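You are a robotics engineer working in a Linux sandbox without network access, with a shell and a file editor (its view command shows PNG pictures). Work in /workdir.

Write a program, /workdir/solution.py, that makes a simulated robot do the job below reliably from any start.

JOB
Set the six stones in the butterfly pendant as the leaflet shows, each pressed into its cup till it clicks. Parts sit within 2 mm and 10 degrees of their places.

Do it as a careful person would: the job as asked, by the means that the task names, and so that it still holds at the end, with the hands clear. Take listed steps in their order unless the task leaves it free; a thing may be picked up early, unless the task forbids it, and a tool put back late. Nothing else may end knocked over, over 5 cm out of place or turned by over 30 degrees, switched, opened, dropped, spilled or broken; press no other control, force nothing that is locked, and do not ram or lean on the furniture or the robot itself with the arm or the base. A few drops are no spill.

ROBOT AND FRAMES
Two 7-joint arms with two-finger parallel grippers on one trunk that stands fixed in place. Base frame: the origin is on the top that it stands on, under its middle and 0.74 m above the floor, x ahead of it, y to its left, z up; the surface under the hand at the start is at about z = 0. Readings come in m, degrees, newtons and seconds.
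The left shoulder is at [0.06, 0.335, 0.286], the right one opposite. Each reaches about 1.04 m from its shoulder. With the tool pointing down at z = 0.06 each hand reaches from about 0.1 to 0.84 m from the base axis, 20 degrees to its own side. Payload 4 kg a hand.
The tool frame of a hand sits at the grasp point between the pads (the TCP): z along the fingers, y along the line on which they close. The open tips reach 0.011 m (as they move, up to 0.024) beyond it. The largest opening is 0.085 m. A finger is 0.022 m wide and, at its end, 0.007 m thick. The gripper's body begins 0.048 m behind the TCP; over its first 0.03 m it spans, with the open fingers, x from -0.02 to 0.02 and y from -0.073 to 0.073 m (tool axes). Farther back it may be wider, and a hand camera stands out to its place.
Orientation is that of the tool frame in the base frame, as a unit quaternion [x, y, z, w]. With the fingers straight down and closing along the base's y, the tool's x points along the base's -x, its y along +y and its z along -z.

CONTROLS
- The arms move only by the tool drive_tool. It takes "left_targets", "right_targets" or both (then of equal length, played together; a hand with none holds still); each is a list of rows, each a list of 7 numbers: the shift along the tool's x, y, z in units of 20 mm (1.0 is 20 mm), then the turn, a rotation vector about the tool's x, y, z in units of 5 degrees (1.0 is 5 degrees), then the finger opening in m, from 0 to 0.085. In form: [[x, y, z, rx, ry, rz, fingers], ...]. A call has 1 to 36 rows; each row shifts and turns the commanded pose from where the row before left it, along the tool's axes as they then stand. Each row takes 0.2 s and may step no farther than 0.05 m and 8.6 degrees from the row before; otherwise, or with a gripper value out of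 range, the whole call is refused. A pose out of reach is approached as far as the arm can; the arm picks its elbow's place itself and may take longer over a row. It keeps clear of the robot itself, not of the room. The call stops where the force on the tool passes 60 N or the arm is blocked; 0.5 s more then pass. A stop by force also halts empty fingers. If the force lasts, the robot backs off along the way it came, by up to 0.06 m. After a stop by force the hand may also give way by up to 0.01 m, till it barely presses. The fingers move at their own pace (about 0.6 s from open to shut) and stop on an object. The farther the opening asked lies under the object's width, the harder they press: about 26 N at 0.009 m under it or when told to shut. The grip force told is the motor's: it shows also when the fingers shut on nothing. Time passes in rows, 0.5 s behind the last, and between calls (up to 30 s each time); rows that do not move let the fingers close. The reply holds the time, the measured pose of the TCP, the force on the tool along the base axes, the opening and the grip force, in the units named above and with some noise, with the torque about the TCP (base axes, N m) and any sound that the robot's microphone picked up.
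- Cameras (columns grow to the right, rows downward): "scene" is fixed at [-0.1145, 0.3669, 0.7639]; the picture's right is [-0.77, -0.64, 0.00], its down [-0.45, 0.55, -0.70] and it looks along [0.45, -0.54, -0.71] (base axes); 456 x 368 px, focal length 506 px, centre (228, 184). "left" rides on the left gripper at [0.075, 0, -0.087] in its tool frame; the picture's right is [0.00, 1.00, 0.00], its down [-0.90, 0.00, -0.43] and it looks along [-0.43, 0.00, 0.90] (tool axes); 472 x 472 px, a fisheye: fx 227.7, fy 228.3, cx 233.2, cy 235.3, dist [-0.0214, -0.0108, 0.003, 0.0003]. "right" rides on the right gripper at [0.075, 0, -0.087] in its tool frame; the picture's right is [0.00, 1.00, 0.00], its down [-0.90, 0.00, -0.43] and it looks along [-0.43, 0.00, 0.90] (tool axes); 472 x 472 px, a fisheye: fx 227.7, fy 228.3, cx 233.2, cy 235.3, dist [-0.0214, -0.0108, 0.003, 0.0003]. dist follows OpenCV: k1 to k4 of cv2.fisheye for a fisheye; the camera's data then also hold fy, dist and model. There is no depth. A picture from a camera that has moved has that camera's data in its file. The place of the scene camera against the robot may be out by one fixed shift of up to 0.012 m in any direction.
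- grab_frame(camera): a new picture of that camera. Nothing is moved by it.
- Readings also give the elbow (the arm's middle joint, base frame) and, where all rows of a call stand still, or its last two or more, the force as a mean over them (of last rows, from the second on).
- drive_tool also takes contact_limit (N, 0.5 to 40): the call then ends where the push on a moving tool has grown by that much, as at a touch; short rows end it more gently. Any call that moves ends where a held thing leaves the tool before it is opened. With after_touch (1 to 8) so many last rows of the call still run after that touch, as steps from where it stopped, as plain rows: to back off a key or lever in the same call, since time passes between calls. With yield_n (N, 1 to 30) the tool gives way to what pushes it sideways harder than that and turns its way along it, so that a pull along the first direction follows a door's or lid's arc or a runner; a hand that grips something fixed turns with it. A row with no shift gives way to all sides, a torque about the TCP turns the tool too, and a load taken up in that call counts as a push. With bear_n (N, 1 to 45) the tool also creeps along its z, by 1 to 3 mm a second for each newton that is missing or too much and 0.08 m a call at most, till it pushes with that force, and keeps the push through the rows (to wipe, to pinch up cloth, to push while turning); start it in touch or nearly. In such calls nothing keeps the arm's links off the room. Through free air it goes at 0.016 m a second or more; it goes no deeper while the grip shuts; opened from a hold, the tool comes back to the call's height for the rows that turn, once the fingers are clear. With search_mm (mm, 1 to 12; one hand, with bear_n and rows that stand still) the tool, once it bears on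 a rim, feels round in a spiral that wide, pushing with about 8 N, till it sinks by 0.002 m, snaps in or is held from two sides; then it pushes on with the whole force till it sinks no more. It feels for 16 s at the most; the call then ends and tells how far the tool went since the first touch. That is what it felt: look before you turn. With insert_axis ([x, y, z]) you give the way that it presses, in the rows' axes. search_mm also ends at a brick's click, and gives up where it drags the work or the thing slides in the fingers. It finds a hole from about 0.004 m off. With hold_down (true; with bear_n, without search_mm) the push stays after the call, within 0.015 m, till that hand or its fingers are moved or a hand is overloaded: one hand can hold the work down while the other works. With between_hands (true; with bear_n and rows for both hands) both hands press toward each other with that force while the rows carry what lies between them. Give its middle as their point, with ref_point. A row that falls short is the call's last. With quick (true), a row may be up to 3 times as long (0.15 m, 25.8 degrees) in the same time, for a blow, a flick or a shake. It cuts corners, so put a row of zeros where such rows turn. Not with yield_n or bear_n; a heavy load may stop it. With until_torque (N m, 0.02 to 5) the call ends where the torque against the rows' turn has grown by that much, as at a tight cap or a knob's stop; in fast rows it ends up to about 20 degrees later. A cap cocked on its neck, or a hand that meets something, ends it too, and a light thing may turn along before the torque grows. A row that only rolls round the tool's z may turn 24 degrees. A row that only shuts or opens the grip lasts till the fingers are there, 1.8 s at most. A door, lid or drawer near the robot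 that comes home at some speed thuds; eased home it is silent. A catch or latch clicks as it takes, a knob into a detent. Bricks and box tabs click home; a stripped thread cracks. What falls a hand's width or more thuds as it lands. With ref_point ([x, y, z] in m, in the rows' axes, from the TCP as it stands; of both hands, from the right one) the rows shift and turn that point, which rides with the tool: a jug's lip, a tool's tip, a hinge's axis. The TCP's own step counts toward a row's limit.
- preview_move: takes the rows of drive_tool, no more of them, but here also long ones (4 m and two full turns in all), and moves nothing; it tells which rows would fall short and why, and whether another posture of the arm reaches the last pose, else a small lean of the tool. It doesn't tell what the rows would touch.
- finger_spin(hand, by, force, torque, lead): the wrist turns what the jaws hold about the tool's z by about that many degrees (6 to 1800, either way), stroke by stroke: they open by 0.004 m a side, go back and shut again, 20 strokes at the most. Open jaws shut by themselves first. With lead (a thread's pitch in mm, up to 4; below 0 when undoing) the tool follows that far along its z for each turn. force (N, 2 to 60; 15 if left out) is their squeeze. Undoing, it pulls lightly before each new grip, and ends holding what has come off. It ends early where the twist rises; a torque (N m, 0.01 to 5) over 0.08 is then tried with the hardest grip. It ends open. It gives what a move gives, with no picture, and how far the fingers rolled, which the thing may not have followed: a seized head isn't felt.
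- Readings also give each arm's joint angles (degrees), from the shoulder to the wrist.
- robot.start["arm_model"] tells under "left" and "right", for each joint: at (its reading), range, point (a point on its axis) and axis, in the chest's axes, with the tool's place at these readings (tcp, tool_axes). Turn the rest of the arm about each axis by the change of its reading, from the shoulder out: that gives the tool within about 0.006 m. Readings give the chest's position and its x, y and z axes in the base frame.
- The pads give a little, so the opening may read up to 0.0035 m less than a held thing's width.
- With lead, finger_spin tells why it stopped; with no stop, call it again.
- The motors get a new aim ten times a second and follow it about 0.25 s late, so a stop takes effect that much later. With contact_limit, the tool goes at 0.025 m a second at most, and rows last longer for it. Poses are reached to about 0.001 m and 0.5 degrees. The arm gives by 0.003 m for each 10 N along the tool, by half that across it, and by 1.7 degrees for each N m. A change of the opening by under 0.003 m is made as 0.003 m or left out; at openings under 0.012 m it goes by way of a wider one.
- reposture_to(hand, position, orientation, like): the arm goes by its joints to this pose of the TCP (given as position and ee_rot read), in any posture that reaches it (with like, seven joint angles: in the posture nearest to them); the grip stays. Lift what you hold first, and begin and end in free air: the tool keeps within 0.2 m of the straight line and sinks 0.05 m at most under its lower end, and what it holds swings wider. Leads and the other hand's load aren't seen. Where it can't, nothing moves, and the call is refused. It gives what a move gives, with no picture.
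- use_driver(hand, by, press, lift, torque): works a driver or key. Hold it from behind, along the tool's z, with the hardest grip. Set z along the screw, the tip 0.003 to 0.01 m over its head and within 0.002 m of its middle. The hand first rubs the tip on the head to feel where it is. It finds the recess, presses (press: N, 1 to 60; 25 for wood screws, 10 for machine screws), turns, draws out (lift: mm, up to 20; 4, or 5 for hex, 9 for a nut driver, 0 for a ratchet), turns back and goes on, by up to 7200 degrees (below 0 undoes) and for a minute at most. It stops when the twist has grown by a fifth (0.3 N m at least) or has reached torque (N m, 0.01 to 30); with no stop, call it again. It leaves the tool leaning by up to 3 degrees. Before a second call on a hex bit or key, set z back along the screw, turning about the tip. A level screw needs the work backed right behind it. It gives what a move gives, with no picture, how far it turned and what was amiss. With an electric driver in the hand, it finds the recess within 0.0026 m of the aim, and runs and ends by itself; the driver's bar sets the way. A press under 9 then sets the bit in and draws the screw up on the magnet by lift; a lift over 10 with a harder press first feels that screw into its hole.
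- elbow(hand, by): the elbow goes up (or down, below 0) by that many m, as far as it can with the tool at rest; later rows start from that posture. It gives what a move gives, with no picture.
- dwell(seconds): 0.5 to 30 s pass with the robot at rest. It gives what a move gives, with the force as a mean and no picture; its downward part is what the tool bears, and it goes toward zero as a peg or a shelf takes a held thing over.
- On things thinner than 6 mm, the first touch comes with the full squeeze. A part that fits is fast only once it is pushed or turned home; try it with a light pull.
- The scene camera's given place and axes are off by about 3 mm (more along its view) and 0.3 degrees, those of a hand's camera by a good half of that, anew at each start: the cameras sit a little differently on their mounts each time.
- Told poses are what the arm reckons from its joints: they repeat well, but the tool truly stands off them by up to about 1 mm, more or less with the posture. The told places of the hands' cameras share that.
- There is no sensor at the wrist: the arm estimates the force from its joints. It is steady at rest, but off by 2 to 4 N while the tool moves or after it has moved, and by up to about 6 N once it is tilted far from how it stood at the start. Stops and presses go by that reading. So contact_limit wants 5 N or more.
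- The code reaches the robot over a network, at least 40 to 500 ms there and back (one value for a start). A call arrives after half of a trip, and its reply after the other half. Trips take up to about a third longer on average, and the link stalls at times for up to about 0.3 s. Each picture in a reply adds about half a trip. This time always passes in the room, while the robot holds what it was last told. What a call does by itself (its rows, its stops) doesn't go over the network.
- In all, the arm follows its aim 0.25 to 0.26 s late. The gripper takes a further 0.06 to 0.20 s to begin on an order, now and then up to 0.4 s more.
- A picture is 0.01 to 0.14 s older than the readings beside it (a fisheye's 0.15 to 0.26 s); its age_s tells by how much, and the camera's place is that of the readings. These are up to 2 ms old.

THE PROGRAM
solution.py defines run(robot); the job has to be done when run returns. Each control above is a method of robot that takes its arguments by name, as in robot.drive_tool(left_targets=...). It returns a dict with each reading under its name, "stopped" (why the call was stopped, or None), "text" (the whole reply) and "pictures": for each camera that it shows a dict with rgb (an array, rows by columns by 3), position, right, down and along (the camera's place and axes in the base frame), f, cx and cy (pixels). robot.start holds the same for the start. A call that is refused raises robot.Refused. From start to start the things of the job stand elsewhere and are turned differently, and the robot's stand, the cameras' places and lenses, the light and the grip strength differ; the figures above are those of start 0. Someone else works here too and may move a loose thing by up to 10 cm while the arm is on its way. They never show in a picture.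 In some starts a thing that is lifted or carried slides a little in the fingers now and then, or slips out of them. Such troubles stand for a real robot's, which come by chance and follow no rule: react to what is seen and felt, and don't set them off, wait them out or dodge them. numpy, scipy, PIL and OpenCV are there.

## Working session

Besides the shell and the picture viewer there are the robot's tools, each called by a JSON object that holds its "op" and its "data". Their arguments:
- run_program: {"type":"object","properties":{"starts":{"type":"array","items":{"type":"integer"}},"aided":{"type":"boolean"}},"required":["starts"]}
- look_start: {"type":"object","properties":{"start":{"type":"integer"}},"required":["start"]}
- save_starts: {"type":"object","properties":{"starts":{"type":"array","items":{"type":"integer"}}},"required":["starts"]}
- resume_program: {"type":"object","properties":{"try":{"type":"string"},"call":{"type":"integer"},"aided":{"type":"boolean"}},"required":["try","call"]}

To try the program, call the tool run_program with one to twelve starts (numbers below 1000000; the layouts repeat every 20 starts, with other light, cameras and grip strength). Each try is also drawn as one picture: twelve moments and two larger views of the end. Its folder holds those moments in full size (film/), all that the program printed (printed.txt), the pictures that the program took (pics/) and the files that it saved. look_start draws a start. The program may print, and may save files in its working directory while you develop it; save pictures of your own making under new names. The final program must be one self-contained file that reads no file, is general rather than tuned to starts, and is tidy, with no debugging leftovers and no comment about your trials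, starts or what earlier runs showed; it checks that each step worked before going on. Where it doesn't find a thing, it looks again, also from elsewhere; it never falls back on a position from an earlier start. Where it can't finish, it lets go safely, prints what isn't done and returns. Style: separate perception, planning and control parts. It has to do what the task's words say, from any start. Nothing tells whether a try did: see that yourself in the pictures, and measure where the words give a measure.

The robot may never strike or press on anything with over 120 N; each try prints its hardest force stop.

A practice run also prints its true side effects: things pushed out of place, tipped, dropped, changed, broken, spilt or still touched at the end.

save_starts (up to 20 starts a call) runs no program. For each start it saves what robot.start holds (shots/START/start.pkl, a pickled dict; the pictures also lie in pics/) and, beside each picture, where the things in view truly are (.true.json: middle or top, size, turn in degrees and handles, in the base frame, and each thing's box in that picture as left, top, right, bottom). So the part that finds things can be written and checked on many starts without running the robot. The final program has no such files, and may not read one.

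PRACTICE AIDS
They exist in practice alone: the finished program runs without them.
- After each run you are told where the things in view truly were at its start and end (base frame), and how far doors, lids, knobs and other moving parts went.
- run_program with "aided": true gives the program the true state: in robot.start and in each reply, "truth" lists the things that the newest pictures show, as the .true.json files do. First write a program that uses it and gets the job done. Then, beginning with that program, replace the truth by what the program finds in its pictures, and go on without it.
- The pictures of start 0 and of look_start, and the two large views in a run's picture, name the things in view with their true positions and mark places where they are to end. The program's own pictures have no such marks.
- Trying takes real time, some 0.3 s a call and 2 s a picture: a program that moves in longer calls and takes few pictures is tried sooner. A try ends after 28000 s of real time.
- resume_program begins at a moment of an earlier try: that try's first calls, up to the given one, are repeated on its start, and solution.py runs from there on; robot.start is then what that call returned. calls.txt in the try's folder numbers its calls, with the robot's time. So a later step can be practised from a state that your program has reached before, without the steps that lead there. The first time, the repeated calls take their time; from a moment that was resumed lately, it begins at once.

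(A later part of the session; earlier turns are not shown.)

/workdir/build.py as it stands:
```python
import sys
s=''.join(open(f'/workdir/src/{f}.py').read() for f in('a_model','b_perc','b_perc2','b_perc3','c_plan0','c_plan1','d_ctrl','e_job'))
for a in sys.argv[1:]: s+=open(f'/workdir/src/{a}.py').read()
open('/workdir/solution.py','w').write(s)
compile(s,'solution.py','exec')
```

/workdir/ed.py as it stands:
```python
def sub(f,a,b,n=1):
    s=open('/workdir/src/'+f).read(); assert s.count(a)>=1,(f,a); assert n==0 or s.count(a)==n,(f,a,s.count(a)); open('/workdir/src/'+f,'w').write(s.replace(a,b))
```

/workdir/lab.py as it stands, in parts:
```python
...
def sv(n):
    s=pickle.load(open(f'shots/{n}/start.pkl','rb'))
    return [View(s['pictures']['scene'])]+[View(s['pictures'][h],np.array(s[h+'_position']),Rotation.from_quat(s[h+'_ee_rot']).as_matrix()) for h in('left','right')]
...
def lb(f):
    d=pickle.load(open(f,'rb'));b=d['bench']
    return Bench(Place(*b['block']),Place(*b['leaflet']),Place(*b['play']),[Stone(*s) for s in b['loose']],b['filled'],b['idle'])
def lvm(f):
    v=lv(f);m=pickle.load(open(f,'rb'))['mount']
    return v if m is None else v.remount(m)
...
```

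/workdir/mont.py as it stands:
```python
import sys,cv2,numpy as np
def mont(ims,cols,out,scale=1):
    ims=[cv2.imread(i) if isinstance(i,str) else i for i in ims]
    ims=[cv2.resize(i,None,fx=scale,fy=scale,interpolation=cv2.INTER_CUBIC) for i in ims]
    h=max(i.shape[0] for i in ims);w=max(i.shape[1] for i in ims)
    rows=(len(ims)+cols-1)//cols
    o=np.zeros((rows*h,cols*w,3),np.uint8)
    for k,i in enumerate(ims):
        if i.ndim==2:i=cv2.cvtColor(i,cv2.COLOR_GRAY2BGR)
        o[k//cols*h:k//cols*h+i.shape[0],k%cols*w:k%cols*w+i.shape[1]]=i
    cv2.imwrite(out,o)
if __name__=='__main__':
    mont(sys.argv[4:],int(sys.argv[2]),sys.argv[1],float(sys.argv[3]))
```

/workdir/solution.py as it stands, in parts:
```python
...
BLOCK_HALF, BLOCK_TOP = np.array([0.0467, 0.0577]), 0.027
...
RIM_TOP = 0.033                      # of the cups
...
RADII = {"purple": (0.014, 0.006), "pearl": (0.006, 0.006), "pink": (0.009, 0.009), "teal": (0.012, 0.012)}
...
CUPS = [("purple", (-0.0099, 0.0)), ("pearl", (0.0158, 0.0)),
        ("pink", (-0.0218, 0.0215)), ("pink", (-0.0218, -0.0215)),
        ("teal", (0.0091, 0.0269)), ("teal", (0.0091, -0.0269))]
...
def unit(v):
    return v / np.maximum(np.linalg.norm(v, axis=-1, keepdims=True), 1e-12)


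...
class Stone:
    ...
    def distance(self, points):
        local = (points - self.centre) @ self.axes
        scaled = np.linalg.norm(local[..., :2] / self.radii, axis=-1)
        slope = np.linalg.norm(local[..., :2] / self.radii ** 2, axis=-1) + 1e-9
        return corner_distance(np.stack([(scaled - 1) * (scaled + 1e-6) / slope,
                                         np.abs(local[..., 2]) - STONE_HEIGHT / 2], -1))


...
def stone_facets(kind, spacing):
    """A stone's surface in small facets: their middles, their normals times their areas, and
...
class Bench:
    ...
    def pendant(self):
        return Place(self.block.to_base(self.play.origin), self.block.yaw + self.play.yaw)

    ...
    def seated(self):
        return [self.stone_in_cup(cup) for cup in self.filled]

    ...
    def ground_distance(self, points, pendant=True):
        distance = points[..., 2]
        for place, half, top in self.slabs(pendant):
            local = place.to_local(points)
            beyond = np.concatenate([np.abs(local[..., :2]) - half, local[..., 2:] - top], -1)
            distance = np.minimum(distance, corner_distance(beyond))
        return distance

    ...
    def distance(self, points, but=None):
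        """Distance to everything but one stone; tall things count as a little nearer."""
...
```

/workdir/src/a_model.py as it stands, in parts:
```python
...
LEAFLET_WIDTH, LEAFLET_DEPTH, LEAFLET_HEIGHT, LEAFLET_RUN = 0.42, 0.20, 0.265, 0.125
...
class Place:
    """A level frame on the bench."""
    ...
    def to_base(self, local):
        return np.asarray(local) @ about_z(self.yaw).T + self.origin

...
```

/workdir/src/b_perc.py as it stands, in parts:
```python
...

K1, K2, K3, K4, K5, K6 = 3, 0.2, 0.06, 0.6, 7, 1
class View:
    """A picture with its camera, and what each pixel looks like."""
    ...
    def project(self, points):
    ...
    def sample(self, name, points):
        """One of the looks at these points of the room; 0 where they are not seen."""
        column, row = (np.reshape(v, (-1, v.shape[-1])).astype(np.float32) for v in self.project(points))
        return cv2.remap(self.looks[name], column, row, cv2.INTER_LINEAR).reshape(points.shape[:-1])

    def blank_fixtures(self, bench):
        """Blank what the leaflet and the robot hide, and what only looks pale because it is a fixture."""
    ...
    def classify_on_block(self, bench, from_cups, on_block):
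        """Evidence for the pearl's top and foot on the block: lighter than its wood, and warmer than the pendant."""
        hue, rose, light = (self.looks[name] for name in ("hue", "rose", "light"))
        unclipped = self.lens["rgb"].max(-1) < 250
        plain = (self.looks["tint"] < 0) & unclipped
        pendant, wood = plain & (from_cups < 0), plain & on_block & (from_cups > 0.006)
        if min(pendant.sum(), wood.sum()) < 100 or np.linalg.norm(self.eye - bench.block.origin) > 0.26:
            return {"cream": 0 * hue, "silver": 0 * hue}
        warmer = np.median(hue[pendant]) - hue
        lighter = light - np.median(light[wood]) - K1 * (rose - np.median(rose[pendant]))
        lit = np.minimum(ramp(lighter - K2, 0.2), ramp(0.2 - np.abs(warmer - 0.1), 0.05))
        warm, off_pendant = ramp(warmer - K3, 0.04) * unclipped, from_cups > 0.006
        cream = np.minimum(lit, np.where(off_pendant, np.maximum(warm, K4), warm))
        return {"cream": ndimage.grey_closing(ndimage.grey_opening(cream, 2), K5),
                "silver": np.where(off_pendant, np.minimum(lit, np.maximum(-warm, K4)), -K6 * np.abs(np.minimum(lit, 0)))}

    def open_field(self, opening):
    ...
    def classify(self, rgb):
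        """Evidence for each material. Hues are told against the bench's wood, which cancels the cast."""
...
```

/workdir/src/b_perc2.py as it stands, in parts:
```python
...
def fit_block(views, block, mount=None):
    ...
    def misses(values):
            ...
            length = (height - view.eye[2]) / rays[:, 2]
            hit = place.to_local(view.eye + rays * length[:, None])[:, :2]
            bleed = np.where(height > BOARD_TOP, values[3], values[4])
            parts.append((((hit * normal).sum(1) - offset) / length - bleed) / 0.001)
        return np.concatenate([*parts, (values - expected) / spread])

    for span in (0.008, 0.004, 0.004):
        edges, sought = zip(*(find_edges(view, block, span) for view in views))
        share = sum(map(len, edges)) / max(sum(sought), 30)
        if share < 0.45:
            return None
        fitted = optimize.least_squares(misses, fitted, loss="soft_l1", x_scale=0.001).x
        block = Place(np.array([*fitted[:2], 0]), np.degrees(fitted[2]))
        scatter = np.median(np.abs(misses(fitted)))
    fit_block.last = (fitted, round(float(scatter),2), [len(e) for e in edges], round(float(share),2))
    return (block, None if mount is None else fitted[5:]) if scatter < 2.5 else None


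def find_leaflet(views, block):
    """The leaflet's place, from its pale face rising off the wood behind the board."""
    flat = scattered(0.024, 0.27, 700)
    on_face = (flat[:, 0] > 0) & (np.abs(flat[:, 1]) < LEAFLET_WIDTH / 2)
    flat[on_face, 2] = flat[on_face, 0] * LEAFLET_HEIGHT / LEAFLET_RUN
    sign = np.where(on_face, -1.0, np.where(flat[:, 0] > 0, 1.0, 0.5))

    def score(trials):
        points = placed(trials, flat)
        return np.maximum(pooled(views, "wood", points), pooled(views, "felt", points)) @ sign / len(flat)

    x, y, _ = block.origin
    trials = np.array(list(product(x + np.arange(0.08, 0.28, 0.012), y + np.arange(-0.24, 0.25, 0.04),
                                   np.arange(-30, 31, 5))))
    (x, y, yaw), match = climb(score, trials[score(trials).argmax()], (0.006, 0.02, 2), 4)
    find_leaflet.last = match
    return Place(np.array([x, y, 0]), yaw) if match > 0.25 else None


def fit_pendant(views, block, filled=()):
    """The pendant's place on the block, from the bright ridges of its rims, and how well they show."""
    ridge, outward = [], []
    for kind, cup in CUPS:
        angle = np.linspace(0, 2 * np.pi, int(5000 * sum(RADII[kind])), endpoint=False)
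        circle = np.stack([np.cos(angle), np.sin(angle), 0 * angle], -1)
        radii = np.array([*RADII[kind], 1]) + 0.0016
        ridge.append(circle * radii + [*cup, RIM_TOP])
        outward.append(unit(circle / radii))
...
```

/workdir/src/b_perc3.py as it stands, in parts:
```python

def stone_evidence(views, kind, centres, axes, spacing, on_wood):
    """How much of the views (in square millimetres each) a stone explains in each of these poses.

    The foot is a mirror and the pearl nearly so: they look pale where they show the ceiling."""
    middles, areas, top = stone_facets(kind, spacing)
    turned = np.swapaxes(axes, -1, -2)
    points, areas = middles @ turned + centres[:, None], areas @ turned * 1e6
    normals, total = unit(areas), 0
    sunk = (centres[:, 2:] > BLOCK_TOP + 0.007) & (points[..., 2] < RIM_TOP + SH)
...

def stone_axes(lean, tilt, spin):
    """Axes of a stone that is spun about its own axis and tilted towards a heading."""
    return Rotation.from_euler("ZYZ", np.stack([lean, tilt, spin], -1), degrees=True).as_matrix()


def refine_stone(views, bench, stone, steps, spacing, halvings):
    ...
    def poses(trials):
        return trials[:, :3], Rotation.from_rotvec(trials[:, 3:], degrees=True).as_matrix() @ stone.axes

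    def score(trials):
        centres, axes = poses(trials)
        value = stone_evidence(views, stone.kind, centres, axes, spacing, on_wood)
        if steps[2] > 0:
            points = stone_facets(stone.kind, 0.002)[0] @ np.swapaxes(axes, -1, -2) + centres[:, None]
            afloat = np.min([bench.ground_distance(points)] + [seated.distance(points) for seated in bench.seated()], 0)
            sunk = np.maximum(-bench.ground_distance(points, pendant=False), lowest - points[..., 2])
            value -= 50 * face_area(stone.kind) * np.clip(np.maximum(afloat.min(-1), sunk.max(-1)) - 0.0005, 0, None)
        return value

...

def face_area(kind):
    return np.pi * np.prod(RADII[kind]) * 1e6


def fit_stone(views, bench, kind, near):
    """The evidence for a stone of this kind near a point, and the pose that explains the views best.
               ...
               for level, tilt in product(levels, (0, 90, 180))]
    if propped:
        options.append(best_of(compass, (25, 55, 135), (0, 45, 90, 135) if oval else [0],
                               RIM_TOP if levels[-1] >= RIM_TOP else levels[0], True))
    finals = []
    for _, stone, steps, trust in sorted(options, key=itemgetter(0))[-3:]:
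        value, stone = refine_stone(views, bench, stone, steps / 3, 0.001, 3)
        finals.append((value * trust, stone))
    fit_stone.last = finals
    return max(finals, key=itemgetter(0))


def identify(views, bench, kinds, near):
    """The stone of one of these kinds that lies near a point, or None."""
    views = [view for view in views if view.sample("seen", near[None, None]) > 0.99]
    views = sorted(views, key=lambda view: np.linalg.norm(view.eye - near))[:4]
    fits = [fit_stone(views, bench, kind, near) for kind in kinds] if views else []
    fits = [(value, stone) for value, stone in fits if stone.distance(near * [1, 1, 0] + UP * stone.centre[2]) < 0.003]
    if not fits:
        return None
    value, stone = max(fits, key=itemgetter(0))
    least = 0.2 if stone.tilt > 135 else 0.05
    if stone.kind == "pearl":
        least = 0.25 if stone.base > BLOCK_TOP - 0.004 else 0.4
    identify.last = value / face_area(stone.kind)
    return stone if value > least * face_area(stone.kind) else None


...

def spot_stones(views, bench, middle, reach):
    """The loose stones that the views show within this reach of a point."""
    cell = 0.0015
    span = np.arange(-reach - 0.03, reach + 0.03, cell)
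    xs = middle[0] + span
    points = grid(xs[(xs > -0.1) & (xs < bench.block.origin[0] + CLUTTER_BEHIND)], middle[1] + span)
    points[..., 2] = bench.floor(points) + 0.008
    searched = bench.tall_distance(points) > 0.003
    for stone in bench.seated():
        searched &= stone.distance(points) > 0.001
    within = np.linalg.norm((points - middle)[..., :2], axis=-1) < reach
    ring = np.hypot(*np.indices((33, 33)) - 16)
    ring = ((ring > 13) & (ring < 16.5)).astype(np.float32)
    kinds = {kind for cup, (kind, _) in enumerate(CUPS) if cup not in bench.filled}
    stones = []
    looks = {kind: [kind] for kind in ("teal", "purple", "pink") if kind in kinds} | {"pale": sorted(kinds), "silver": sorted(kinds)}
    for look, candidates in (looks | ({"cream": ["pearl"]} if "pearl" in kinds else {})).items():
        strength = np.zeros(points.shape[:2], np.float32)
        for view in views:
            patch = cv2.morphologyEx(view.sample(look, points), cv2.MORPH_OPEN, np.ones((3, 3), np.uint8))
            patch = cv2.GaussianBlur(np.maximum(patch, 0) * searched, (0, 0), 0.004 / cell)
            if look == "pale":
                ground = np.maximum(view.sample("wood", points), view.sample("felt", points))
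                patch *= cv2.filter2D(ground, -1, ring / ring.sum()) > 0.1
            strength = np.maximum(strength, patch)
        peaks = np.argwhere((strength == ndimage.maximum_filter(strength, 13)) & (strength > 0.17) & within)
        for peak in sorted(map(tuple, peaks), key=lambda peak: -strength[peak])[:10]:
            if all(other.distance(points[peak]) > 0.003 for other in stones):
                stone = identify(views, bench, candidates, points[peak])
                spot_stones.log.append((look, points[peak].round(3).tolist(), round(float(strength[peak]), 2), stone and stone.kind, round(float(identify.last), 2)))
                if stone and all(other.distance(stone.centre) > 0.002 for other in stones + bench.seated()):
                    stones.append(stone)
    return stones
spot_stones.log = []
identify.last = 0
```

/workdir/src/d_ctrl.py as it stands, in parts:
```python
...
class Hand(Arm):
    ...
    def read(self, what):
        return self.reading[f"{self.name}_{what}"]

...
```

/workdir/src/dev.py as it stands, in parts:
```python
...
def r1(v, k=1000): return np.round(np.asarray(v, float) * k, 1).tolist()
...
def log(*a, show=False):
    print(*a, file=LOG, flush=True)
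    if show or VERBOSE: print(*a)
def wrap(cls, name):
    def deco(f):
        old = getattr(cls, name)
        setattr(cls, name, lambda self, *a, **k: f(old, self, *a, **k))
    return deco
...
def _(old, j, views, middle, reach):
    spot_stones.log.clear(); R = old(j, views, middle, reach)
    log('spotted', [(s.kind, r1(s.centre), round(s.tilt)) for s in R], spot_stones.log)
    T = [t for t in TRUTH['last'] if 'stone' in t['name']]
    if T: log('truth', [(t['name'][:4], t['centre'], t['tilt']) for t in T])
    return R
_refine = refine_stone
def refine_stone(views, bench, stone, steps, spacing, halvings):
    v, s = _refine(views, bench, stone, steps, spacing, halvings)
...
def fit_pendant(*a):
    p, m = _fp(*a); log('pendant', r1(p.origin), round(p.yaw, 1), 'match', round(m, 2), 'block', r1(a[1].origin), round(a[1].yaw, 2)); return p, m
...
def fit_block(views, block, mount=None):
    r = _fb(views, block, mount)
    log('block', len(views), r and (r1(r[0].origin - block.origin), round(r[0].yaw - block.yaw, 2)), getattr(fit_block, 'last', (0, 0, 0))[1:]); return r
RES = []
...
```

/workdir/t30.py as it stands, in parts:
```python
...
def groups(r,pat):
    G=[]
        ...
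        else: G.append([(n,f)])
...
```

```bash
cd /workdir; sed -n 19,34p runs/018_start1/printed.txt | cut -c1-200; grep -v '^  ' runs/018_start1/log.txt | grep -n "" | sed -n '/DROP pink t=1664/,$p' | grep -v "block\|pendant\|spotted" | cut -c1-230 | head -70
```

```text
DROP pink t=2152 [([-5, 110, 17], 180)]
Looking again: test drop.
take pink l at [229.0, 144.8, 16.5] tilt 180 yaw/pitch [60.0, -16.0] put 72 along -2.5 skew 0 cost 21.1
take pink r at [235.5, 186.8, 20.0] tilt 90 yaw/pitch [16.1, 0.0] put 72 along -5.0 skew 0 cost 11.8
enter pink w0.0 [[0.4, 0.7, 6.3], [-0.1, -0.6, 6.2], [0.0, -0.2, 6.2]]
Looking again: the pink stone is no longer in the fingers.
== search t=2802
Looking again: no pink stone is in sight.
== search t=3028
Looking again: the pink stone isn't where it was.
== search t=3237
Looking again: no pink stone is in sight.
== search t=3484
Looking again: no pink stone is in sight.
== search t=3714
Looking again: the pink stone isn't where it was.
171:DROP pink t=1664 [([-32, 23, 39], 0)]
172:SETBACK set_stone test drop
173:== survey t=1664
178:truth [('purp', [0.225, 0.036, 0.036], 0), ('crea', [0.251, 0.035, 0.036], 0), ('teal', [0.245, -0.037, 0.017], 0), ('teal', [0.315, 0.038, 0.017], 0), ('pink', [0.203, 0.059, 0.039], 0), ('pink', [0.232, -0.247, 0.006], 0)]
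179:== examine t=1712
181:truth [('purp', [0.225, 0.036, 0.036], 0), ('crea', [0.251, 0.035, 0.036], 0), ('teal', [0.245, -0.037, 0.017], 0), ('teal', [0.315, 0.038, 0.017], 0), ('pink', [0.203, 0.059, 0.039], 0), ('pink', [0.232, -0.247, 0.006], 0)]
182:== approach t=1757
183:== take t=1786
184:take pink r at [202.3, 58.9, 38.5] tilt 0 yaw/pitch [340.0, 0.0] put 0 along 0.0 skew 0 cost 8.6
185:hover refit pink all 219 [-0.0, 0.1, -0.0] single 242 [-0.2, 0.3, -0.0]
186:== put_down t=1792
187:== examine t=1800
189:truth [('purp', [0.225, 0.036, 0.036], 0), ('crea', [0.251, 0.035, 0.036], 0), ('teal', [0.245, -0.037, 0.017], 0), ('teal', [0.315, 0.038, 0.017], 0), ('pink', [0.23, 0.135, 0.017], 0), ('pink', [0.232, -0.247, 0.006], 0)]
190:== approach t=1840
191:== take t=1854
192:take pink r at [230.2, 134.8, 16.5] tilt 0 yaw/pitch [190.0, 0.0] put None along 0.0 skew 0 cost 1.5
193:hover refit pink all 221 [-0.4, 0.0, -0.0] single 256 [-1.5, -0.3, 0.0]
194:== set_stone t=1860
196:enter pink w17.6 [[-0.0, 0.2, 0.0]]
197:press [0, 7.4, 11.5, 14.2, 17.2, 0.5] True
198:== press_home t=1876
202:== examine t=1892
204:truth [('purp', [0.225, 0.036, 0.036], 0), ('crea', [0.251, 0.036, 0.036], 0), ('teal', [0.245, -0.037, 0.017], 0), ('teal', [0.315, 0.038, 0.017], 0), ('pink', [0.213, 0.014, 0.036], 0), ('pink', [0.232, -0.247, 0.006], 0)]
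205:== approach t=1977
206:== change_hands t=1977
207:== survey t=2009
212:truth [('purp', [0.225, 0.036, 0.036], 0), ('crea', [0.251, 0.036, 0.036], 0), ('teal', [0.245, -0.037, 0.017], 0), ('teal', [0.315, 0.038, 0.017], 0), ('pink', [0.213, 0.014, 0.036], 0), ('pink', [0.232, -0.247, 0.006], 0)]
213:== examine t=2050
215:truth [('purp', [0.225, 0.036, 0.036], 0), ('crea', [0.251, 0.036, 0.036], 0), ('teal', [0.245, -0.037, 0.017], 0), ('teal', [0.315, 0.038, 0.017], 0), ('pink', [0.213, 0.014, 0.036], 0), ('pink', [0.232, -0.247, 0.006], 0)]
216:== approach t=2102
217:== take t=2134
218:take pink l at [232.2, -247.1, 5.5] tilt 0 yaw/pitch [260.0, 0.0] put None along -7.5 skew 0 cost 4.6
219:hover refit pink all 196 [-0.1, -0.0, -0.0] single 214 [-0.4, -0.2, -0.0]
220:== set_stone t=2140
222:DROP pink t=2152 [([-5, 110, 17], 180)]
223:SETBACK set_stone test drop
224:== survey t=2152
229:truth [('purp', [0.225, 0.036, 0.036], 0), ('crea', [0.251, 0.036, 0.036], 0), ('teal', [0.245, -0.037, 0.017], 0), ('teal', [0.315, 0.038, 0.017], 0), ('pink', [0.213, 0.014, 0.036], 0), ('pink', [0.229, 0.145, 0.017], 180)]
230:== examine t=2200
232:truth [('purp', [0.225, 0.036, 0.036], 0), ('crea', [0.251, 0.036, 0.036], 0), ('teal', [0.245, -0.037, 0.017], 0), ('teal', [0.315, 0.038, 0.017], 0), ('pink', [0.213, 0.014, 0.036], 0), ('pink', [0.229, 0.145, 0.017], 180)]
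233:== approach t=2268
234:== take t=2292
235:take pink l at [229.0, 144.8, 16.5] tilt 180 yaw/pitch [60.0, -16.0] put 72 along -2.5 skew 0 cost 21.1
236:hover refit pink all 163 [-0.1, 0.0, 0.0] single 158 [-0.4, -0.2, 0.1]
237:== put_down t=2298
238:== examine t=2347
240:truth [('purp', [0.225, 0.036, 0.036], 0), ('crea', [0.251, 0.036, 0.036], 0), ('teal', [0.245, -0.037, 0.017], 0), ('teal', [0.315, 0.038, 0.017], 0), ('pink', [0.213, 0.014, 0.036], 0), ('pink', [0.236, 0.187, 0.02], 90)]
241:== approach t=2448
242:== change_hands t=2448
243:== survey t=2463
248:truth [('purp', [0.225, 0.036, 0.036], 0), ('crea', [0.251, 0.036, 0.036], 0), ('teal', [0.245, -0.037, 0.017], 0), ('teal', [0.315, 0.038, 0.017], 0), ('pink', [0.213, 0.014, 0.036], 0), ('pink', [0.236, 0.187, 0.02], 90)]
249:== examine t=2504
251:truth [('purp', [0.225, 0.036, 0.036], 0), ('crea', [0.251, 0.036, 0.036], 0), ('teal', [0.245, -0.037, 0.017], 0), ('teal', [0.315, 0.038, 0.017], 0), ('pink', [0.213, 0.014, 0.036], 0), ('pink', [0.236, 0.187, 0.02], 90)]
252:== approach t=2547
253:== take t=2573
254:take pink r at [235.5, 186.8, 20.0] tilt 90 yaw/pitch [16.1, 0.0] put 72 along -5.0 skew 0 cost 11.8
255:hover refit pink all 99 [-0.1, -0.0, 0.0] single 114 [-0.6, -0.2, 0.0]
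256:== put_down t=2579
257:== examine t=2629
259:truth [('purp', [0.225, 0.036, 0.036], 0), ('crea', [0.251, 0.036, 0.036], 0), ('teal', [0.245, -0.037, 0.017], 0), ('teal', [0.315, 0.038, 0.017], 0), ('pink', [0.213, 0.014, 0.036], 0), ('pink', [0.284, -0.101, 0.017], 0)]
260:== approach t=2717
261:== take t=2734
262:take pink r at [283.9, -100.8, 16.5] tilt 0 yaw/pitch [150.0, 0.0] put None along 0.0 skew 0 cost 1.4
263:hover refit pink all 194 [-0.1, -0.0, 0.0] single 239 [-0.4, -0.5, 0.0]
264:== set_stone t=2740
266:enter pink w0.0 [[0.4, 0.7, 6.3], [-0.1, -0.6, 6.2], [0.0, -0.2, 6.2]]
267:SETBACK set_stone the pink stone is no longer in the fingers
268:== survey t=2755
273:truth [('purp', [0.225, 0.036, 0.036], 0), ('crea', [0.25, 0.036, 0.036], 0), ('teal', [0.245, -0.037, 0.017], 0), ('teal', [0.315, 0.038, 0.017], 0), ('pink', [0.213, 0.014, 0.036], 0), ('pink', [0.211, 0.056, 0.036], 174)]
274:== search t=2802
```

```bash
cd /workdir; cat > src/x5.py <<'E'

@wrap(Job, 'find_board')
def _(old, j):
    T = [t for t in j.robot.start.get('truth') or []]
    old(j)
    j.bench.filled = FILLED[j.robot.start['t'] > 2500]
FILLED = [[0, 1, 2, 3], [0, 1, 3]]
@wrap(Job, 'search')
def _(old, j, kind): log('search skipped', show=True)
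@wrap(Hand, 'drive')
def _(old, h, goal, **k):
    r = old(h, goal, **k)
    if 'bear_n' in k: log('drag', r, r1(h.position - goal[:3]), h.read('force'), show=True)
    return r
E
python3 build.py dev x5; awk '$2>2750 && $2<2765' runs/018_start1/calls.txt
```

```text
1518 2750.4 s drive_tool
1519 2751.6 s drive_tool
1520 2752.4 s drive_tool
1521 2753.6 s drive_tool
1522 2754.6 s drive_tool
```

{"op": "resume_program", "data": {"try": "018_start9", "call": 1108, "aided": true}}

```text
start 9: the program ran to its end; ended at 2754 s after 297 calls; force stops 0; side effects: none; picture: runs/019_start9/film.png
truly, at the start (base frame, m): purple oval stone middle [0.372, -0.157, 0.017], turned -139.0 degrees; cream pearl stone middle [0.302, -0.058, 0.017], turned -9.0 degrees; teal wing stone middle [0.409, -0.037, 0.017], turned 132.0 degrees; teal wing stone middle [0.395, 0.059, 0.017], turned -121.0 degrees; pink wing stone middle [0.234, 0.063, 0.017], turned 3.0 degrees; pink wing stone middle [0.156, -0.144, 0.006], turned -57.0 degrees; butterfly pendant middle [0.336, 0.035, 0.03], turned -90.0 degrees; pendant leaflet middle [0.595, 0.094, 0.133], turned -95.0 degrees; blue project board middle [0.33, 0.035, 0.016], turned -90.0 degrees
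truly, at the end (base frame, m): purple oval stone middle [0.326, 0.035, 0.036], turned -90.0 degrees; cream pearl stone middle [0.351, 0.035, 0.036], turned 110.0 degrees; teal wing stone middle [0.345, 0.008, 0.036], turned 149.0 degrees; teal wing stone middle [0.345, 0.062, 0.036], turned -66.0 degrees; pink wing stone middle [0.314, 0.014, 0.036], turned 45.0 degrees; pink wing stone middle [0.314, 0.057, 0.036], turned -1.0 degrees; steel bench block middle [0.58, -0.51, 0.01], turned 98.0 degrees; silver wire reel middle [0.68, -0.43, 0.015], turned 90.0 degrees; brass wire reel middle [0.695, -0.345, 0.015], turned 90.0 degrees; copper wire reel middle [0.69, -0.515, 0.015], turned 90.0 degrees
== drag t=2237
drag None [-0.4, -0.4, 0.2] [-0.1, -1.8, 3.6]
take teal r at [335.7, 57.1, 38.5] tilt 0 yaw/pitch [230.0, -40.0] put -32 along 5.0 skew 0 cost 21.8
All six stones are set.
tea-0.2 18N tea-0.2 16N
end t=2754 cpu=161 elbow gap 0.137@2657
```

{"op": "resume_program", "data": {"try": "018_start1", "call": 1522, "aided": true}}

```text
start 1: the program ran to its end; ended at 3663 s after 521 calls; force stops 0; side effects: none; picture: runs/020_start1/film.png
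truly, at the start (base frame, m): purple oval stone middle [0.303, -0.072, 0.017], turned -10.0 degrees; cream pearl stone middle [0.147, 0.066, 0.017], turned 3.0 degrees; teal wing stone middle [0.245, -0.037, 0.017], turned -144.0 degrees; teal wing stone middle [0.315, 0.038, 0.017], turned 91.0 degrees; pink wing stone middle [0.197, 0.253, 0.017], turned 111.0 degrees; pink wing stone middle [0.232, -0.247, 0.006], turned -127.0 degrees; pendant leaflet middle [0.473, -0.017, 0.133], turned -82.0 degrees; butterfly pendant middle [0.236, 0.035, 0.03], turned -90.0 degrees; blue project board middle [0.23, 0.035, 0.016], turned -90.0 degrees; blue thread cone middle [0.607, 0.355, 0.038], turned 90.0 degrees; brass wire reel middle [0.595, -0.345, 0.015], turned 90.0 degrees; orange thread cone middle [0.59, 0.413, 0.038], turned 90.0 degrees
truly, at the end (base frame, m): purple oval stone middle [0.224, 0.037, 0.036], turned -91.0 degrees; cream pearl stone middle [0.25, 0.036, 0.036], turned 163.0 degrees; teal wing stone middle [0.243, 0.009, 0.036], turned -109.0 degrees; teal wing stone middle [0.244, 0.063, 0.036], turned 56.0 degrees; pink wing stone middle [0.212, 0.016, 0.036], turned 159.0 degrees; pink wing stone middle [0.213, 0.059, 0.036], turned -117.0 degrees; steel bench block middle [0.48, -0.51, 0.01], turned 98.0 degrees; beeswax cake middle [0.485, 0.56, 0.007], turned 90.0 degrees; silver wire reel middle [0.58, -0.43, 0.015], turned 90.0 degrees; orange thread cone middle [0.59, 0.413, 0.038], turned 90.0 degrees; ribbon reel middle [0.58, 0.555, 0.011], turned 90.0 degrees; green thread cone middle [0.605, 0.47, 0.038], turned 90.0 degrees; brass wire reel middle [0.595, -0.345, 0.015], turned 90.0 degrees; copper wire reel middle [0.59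, -0.515, 0.015], turned 90.0 degrees; blue thread cone middle [0.607, 0.355, 0.038], turned 90.0 degrees
search skipped
Looking again: no pink stone is in sight.
== sound_cup t=2865
take pink r at [212.9, 57.5, 35.8] tilt 180 yaw/pitch [110.0, -16.0] put 72 along -0.0 skew 0 cost 24.4
take pink r at [283.8, -102.0, 20.0] tilt 90 yaw/pitch [284.1, 0.0] put 72 along -5.0 skew 0 cost 12.1
enter pink w17.6 [[-0.0, -0.2, 2.5], [0.1, -0.3, 2.3], [-0.5, 0.4, 2.3]]
Looking again: the pink stone has slid in the fingers or stands on its cup's rim.
All six stones are set.
0N! pin2.3 20N tea0.2 21N! 21N tea-0.3 19N! 16N
end t=3663 cpu=54 elbow gap 0.098@3072
```

```bash
cd /workdir; ls runs | tail -3; tail -5 solution.py
```

```text
018_start9
019_start9
020_start1
@wrap(Hand, 'drive')
def _(old, h, goal, **k):
    r = old(h, goal, **k)
    if 'bear_n' in k: log('drag', r, r1(h.position - goal[:3]), h.read('force'), show=True)
    return r
```

```bash
cd /workdir; rm -rf old/src5; cp -r src old/src5; cat > /tmp/e.py <<'E'
from ed import sub
f='b_perc.py'
sub(f,'K1, K2, K3, K4, K5, K6 = 3, 0.2, 0.06, 0.6, 7, 1\n','')
sub(f,'''        """Evidence for the pearl's top and foot on the block: lighter than its wood, and warmer than the pendant."""''',
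'''        """Evidence for the pearl's top and for a silver foot on the block.

        Both are lighter than its wood; the pearl is also warmer than the pendant."""''')
sub(f,'- K1 * (rose','- 3 * (rose')
sub(f,'lighter - K2','lighter - 0.2')
sub(f,'warmer - K3','warmer - 0.06')
sub(f,'''        cream = np.minimum(lit, np.where(off_pendant, np.maximum(warm, K4), warm))
        return {"cream": ndimage.grey_closing(ndimage.grey_opening(cream, 2), K5),
                "silver": np.where(off_pendant, np.minimum(lit, np.maximum(-warm, K4)), -K6 * np.abs(np.minimum(lit, 0)))}
''','''        cream = np.minimum(lit, np.where(off_pendant, np.maximum(warm, 0.6), warm))
        silver = np.minimum(lit, np.where(off_pendant, np.maximum(-warm, 0.6), 0))
        return {"cream": ndimage.grey_closing(ndimage.grey_opening(cream, 2), 7), "silver": silver}
''')
f='b_perc2.py'
sub(f,'''    fit_block.last = (fitted, round(float(scatter),2), [len(e) for e in edges], round(float(share),2))
''','')
sub(f,'''    find_leaflet.last = match
''','')
sub(f,'''        share = sum(map(len, edges)) / max(sum(sought), 30)
        if share < 0.45:
''','''        if sum(map(len, edges)) < 0.45 * max(sum(sought), 30):
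''')
sub(f,'''        scatter = np.median(np.abs(misses(fitted)))
    return (block, None if mount is None else fitted[5:]) if scatter < 2.5 else None
''','''    if np.median(np.abs(misses(fitted))) > 2.5:
        return None
    return block, None if mount is None else fitted[5:]
''')
sub(f,'def fit_pendant(views, block, filled=()):','def fit_pendant(views, block, filled):')
f='b_perc3.py'
s=open('src/'+f).read()
i=s.index('def stone_evidence');j=s.index('def stone_axes')
s=s[:i]+'''def pearl_look(view, points, top, rise, on_wood):
    """Evidence for the pearl at these facets, whose mirrored sight lines rise by so much.

    It takes on some of the ground's hue: it counts where it is nearer to that blend than to the ground."""
    cool, most = view.sample("cool", points), 0.18
    if on_wood:
        expected = np.where(top, 0.125 + 0.1 * rise, 0.14 + 0.135 * rise)
    else:
        expected = np.where(top, 0.23, 0.52 - 0.24 * np.clip(0.5 + 2 * rise, 0, 1))
    from_ground = np.minimum(np.minimum(np.abs(cool), np.clip(0.64 - cool, 0, None)), most)
    from_pearl = np.minimum(np.abs(cool - expected), most)
    look = (from_ground ** 2 - from_pearl ** 2) / most ** 2 * view.sample("pure", points)
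    grey = 0.3 * view.sample("grey", points)
    return look + np.where(top, view.sample("cream", points) - grey, grey)


def stone_evidence(views, kind, centres, axes, spacing, on_wood):
    """How much of the views (in square millimetres each) a stone explains in each of these poses.

    The foot is a mirror: it looks pale where it shows the ceiling. A cup may hide what is sunk in it."""
    middles, areas, top = stone_facets(kind, spacing)
    turned = np.swapaxes(axes, -1, -2)
    points, areas = middles @ turned + centres[:, None], areas @ turned * 1e6
    normals, total = unit(areas), 0
    sunk = (centres[:, 2:] > BLOCK_TOP + 0.007) & (points[..., 2] < RIM_TOP + 0.001)
    for view in views:
        sight = unit(view.eye - centres)[:, None]
        rise = 2 * (normals * sight).sum(-1) * normals[..., 2] - sight[..., 2]
        mirror = np.where(top, 0, 0.7 * np.clip(0.5 + 2 * rise, 0, 1))
        if kind == "pearl":
            look = pearl_look(view, points, top, rise, on_wood)
        else:
            look = np.where(top, view.sample(kind, points), mirror * view.sample("pale", points))
        look = look + mirror * view.sample("silver", points)
        look = np.where(sunk, np.maximum(look, 0) / 2, look)
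        total += (look * np.maximum((areas * sight).sum(-1), 0)).sum(-1)
    return total / len(views)


def face_area(kind):
    return np.pi * np.prod(RADII[kind]) * 1e6


'''+s[j:]
a='''def face_area(kind):
    return np.pi * np.prod(RADII[kind]) * 1e6


'''
k=s.rindex(a);s=s[:k]+s[k+len(a):]
i=s.index('def spot_stones')
s=s[:i]+'''def telltale_looks(bench):
    """The looks that may give away a loose stone, each with the kinds that it could be."""
    kinds = sorted({kind for cup, (kind, _) in enumerate(CUPS) if cup not in bench.filled})
    looks = {kind: [kind] for kind in ("teal", "purple", "pink") if kind in kinds}
    looks.update(pale=kinds, silver=kinds)
    if "pearl" in kinds:
        looks.update(cream=["pearl"])
    return looks


'''+s[i:]
open('src/'+f,'w').write(s)
sub(f,'''    kinds = {kind for cup, (kind, _) in enumerate(CUPS) if cup not in bench.filled}
    stones = []
    looks = {kind: [kind] for kind in ("teal", "purple", "pink") if kind in kinds} | {"pale": sorted(kinds), "silver": sorted(kinds)}
    for look, candidates in (looks | ({"cream": ["pearl"]} if "pearl" in kinds else {})).items():
''','''    stones = []
    for look, kinds in telltale_looks(bench).items():
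''')
sub(f,'identify(views, bench, candidates, points[peak])','identify(views, bench, kinds, points[peak])')
sub(f,'''                spot_stones.log.append((look, points[peak].round(3).tolist(), round(float(strength[peak]), 2), stone and stone.kind, round(float(identify.last), 2)))
''','')
sub(f,'spot_stones.log = []\nidentify.last = 0\n','')
sub(f,'    identify.last = value / face_area(stone.kind)\n','')
sub(f,'    fit_stone.last = finals\n','')
sub(f,'''            afloat = np.min([bench.ground_distance(points)] + [seated.distance(points) for seated in bench.seated()], 0)
''','''            afloat = np.min([bench.ground_distance(points), *(other.distance(points) for other in bench.seated())], 0)
''')
f='dev.py'
sub(f,'''    spot_stones.log.clear(); R = old(j, views, middle, reach)
    log('spotted', [(s.kind, r1(s.centre), round(s.tilt)) for s in R], spot_stones.log)''','''    FITS.clear(); R = old(j, views, middle, reach)
    log('spotted', [(s.kind, r1(s.centre), round(s.tilt)) for s in R], FITS)''')
sub(f,'_refine = refine_stone\n','''FITS = []; _fs = fit_stone
def fit_stone(views, bench, kind, near):
    v, s = _fs(views, bench, kind, near); FITS.append((kind[:3], r1(near[:2]), round(float(v / face_area(kind)), 2))); return v, s
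_refine = refine_stone
''')
sub(f,", getattr(fit_block, 'last', (0, 0, 0))[1:])",")")
E
python3 - < /tmp/e.py; python3 build.py; awk 'length>120{print FILENAME":"FNR": "length}' solution.py; python3 -m pyflakes solution.py 2>&1 | head; python3 - <<'E'
import re,ast
s=open('/workdir/solution.py').read()
t=ast.parse(s)
names=set()
for n in ast.walk(t):
    if isinstance(n,(ast.FunctionDef,ast.ClassDef)): names.add(n.name)
    if isinstance(n,ast.Name) and isinstance(n.ctx,ast.Store): names.add(n.id)
    if isinstance(n,ast.alias): names.add(n.asname or n.name)
    if isinstance(n,ast.arg): names.add(n.arg)
    if isinstance(n,ast.Attribute) and isinstance(n.ctx,ast.Store): names.add(n.attr)
print([n for n in names if len(re.findall(r'\b'+n+r'\b',s))<2])
for fn in ast.walk(t):
    if isinstance(fn,ast.FunctionDef):
        loads={n.id for n in ast.walk(fn) if isinstance(n,ast.Name) and isinstance(n.ctx,ast.Load)}
        st={n.id for n in ast.walk(fn) if isinstance(n,ast.Name) and isinstance(n.ctx,ast.Store)}|{a.arg for a in fn.args.args}
        u=st-loads-{'_','self'}
        if u: print(fn.name,u)
print(len(s.splitlines()))
E
```

```text
python3.13: No module named pyflakes
[]
1647
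```

```bash
cd /workdir; cat > t35.py <<'E'
from t30 import *
def load(d):
    g={'__name__':'m'+d[-1]}
    import types;m=types.ModuleType(g['__name__']);sys.modules[m.__name__]=m
    for f in('a_model','b_perc','b_perc2','b_perc3'): exec(open(f'{d}/{f}.py').read(),m.__dict__)
    return m
A=load('old/src5')
for r,p in (('runs/018_start9','examinepearl'),('runs/018_start2','examineteal'),('runs/016_start9','examine')):
    for g in groups(r,p)[:4]:
        b=lb(g[0]);V=[lvm(f).blank_fixtures(b) for f in g]
        c=min(b.loose,key=lambda s:np.linalg.norm(s.centre-V[0].tcp)).centre
        W=[]
        for v in V:
            w=A.View(v.lens,v.tcp,v.tool,.085);w.eye,w.axes=v.eye,v.axes;w.seen=v.seen;w.looks=w.classify(np.asarray(v.lens['rgb'],np.float32));W.append(w.blank_fixtures(b))
        R=spot_stones(V,b,c,.045);Q=A.spot_stones(W,b,c,.045)
        print(len(R),len(Q),[round(float(np.linalg.norm(x.centre-y.centre))*1e3,3) for x,y in zip(R,Q)])
E
python3 t35.py; python3 build.py dev
```

```text
2 2 [0.0, 0.0]
1 1 [0.0]
1 1 [0.0]
0 0 []
1 1 [0.0]
1 1 [0.0]
1 1 [0.0]
1 1 [0.0]
1 1 [0.0]
1 1 [0.0]
1 1 [0.0]
1 1 [0.0]
```

{"op": "look_start", "data": {"start": 1023}}

```text
t: 0.0
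left_position: [0.4351, 0.1488, 0.2397]
left_ee_rot: [0.0, 1.0, 0.0, 0.0]
left_force: [0.0, 0.0, 0.0]
left_torque: [0.0, 0.0, 0.0]
left_width: 0.0851
left_finger_force: 0.1
left_joint angles: [3.0, 21.5, -31.2, 96.3, 12.1, 65.5, 142.5]
left_elbow: [0.211, 0.328, 0.6782]
right_position: [0.4694, -0.2752, 0.2767]
right_ee_rot: [0.0, 1.0, 0.0, 0.002]
right_force: [0.0, 0.0, 0.0]
right_torque: [0.0, 0.0, 0.0]
right_width: 0.0851
right_finger_force: 0.0
right_joint angles: [135.7, -43.7, 88.0, 95.0, 43.8, 87.6, 129.3]
right_elbow: [0.2729, -0.522, 0.5941]
chest position: [-0.0002, -0.0002, 0.2857]
chest axes: [[1.0, 0.0004, 0.0], [-0.0004, 1.0, 0.0], [0.0, 0.0, 1.0]]
pictures: runs/021_start1023/pics/000_scene.png, runs/021_start1023/pics/000_right.png, runs/021_start1023/pics/000_left.png
```

View /workdir/runs/021_start1023/pics/000_scene.png

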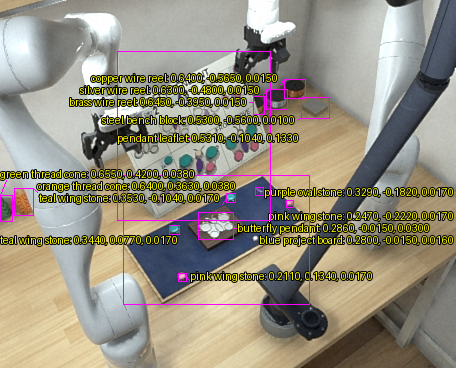

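View /workdir/runs/021_start1023/pics/000_left.png

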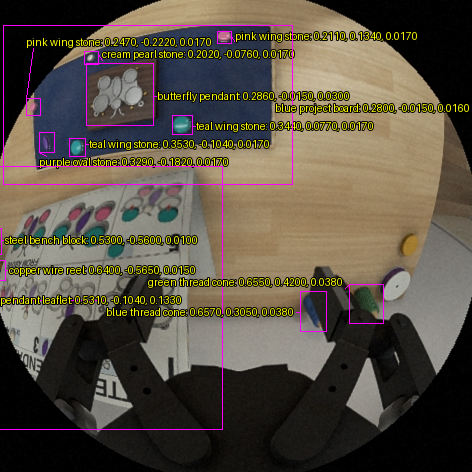

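{"op": "save_starts", "data": {"starts": [1020,2041,3062,4087,5111,60015]}}

```text
shots/1020: start.pkl, pics/000_scene.true.json, pics/000_right.true.json, pics/000_left.true.json
shots/2041: start.pkl, pics/000_scene.true.json, pics/000_right.true.json, pics/000_left.true.json
shots/3062: start.pkl, pics/000_scene.true.json, pics/000_right.true.json, pics/000_left.true.json
shots/4087: start.pkl, pics/000_scene.true.json, pics/000_right.true.json, pics/000_left.true.json
shots/5111: start.pkl, pics/000_scene.true.json, pics/000_right.true.json, pics/000_left.true.json
shots/60015: start.pkl, pics/000_scene.true.json, pics/000_right.true.json, pics/000_left.true.json
```

```bash
cd /workdir; cat > t36.py <<'E'
from lab import *
import json
ims=[]
for n in (1020,2041,3062,4087,5111,60015):
    V=sv(n);T=json.load(open(f'shots/{n}/pics/000_scene.true.json'));T=T if isinstance(T,list) else T.get('things',T)
    t=[t for t in T if 'leaflet' in t['name']][0]
    c=np.array(t.get('centre',t.get('middle')));yaw=[v for k,v in t.items() if k in('yaw','turn','turned','turn_deg')][0]+90
    P=Place(c*[1,1,0],yaw)
    u,w=np.meshgrid(np.linspace(.22,-.22,440),np.linspace(1,0,290))
    pts=P.to_base(np.stack([-.1+w*LEAFLET_RUN,u,w*LEAFLET_HEIGHT],-1))
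    x,y=V[0].project(pts);ims.append(cv2.remap(np.ascontiguousarray(V[0].lens['rgb'][...,::-1]),x.astype('f'),y.astype('f'),cv2.INTER_CUBIC))
mont(ims,3,'v/a.png')
E
python3 t36.py
```

```text
(no output)
```

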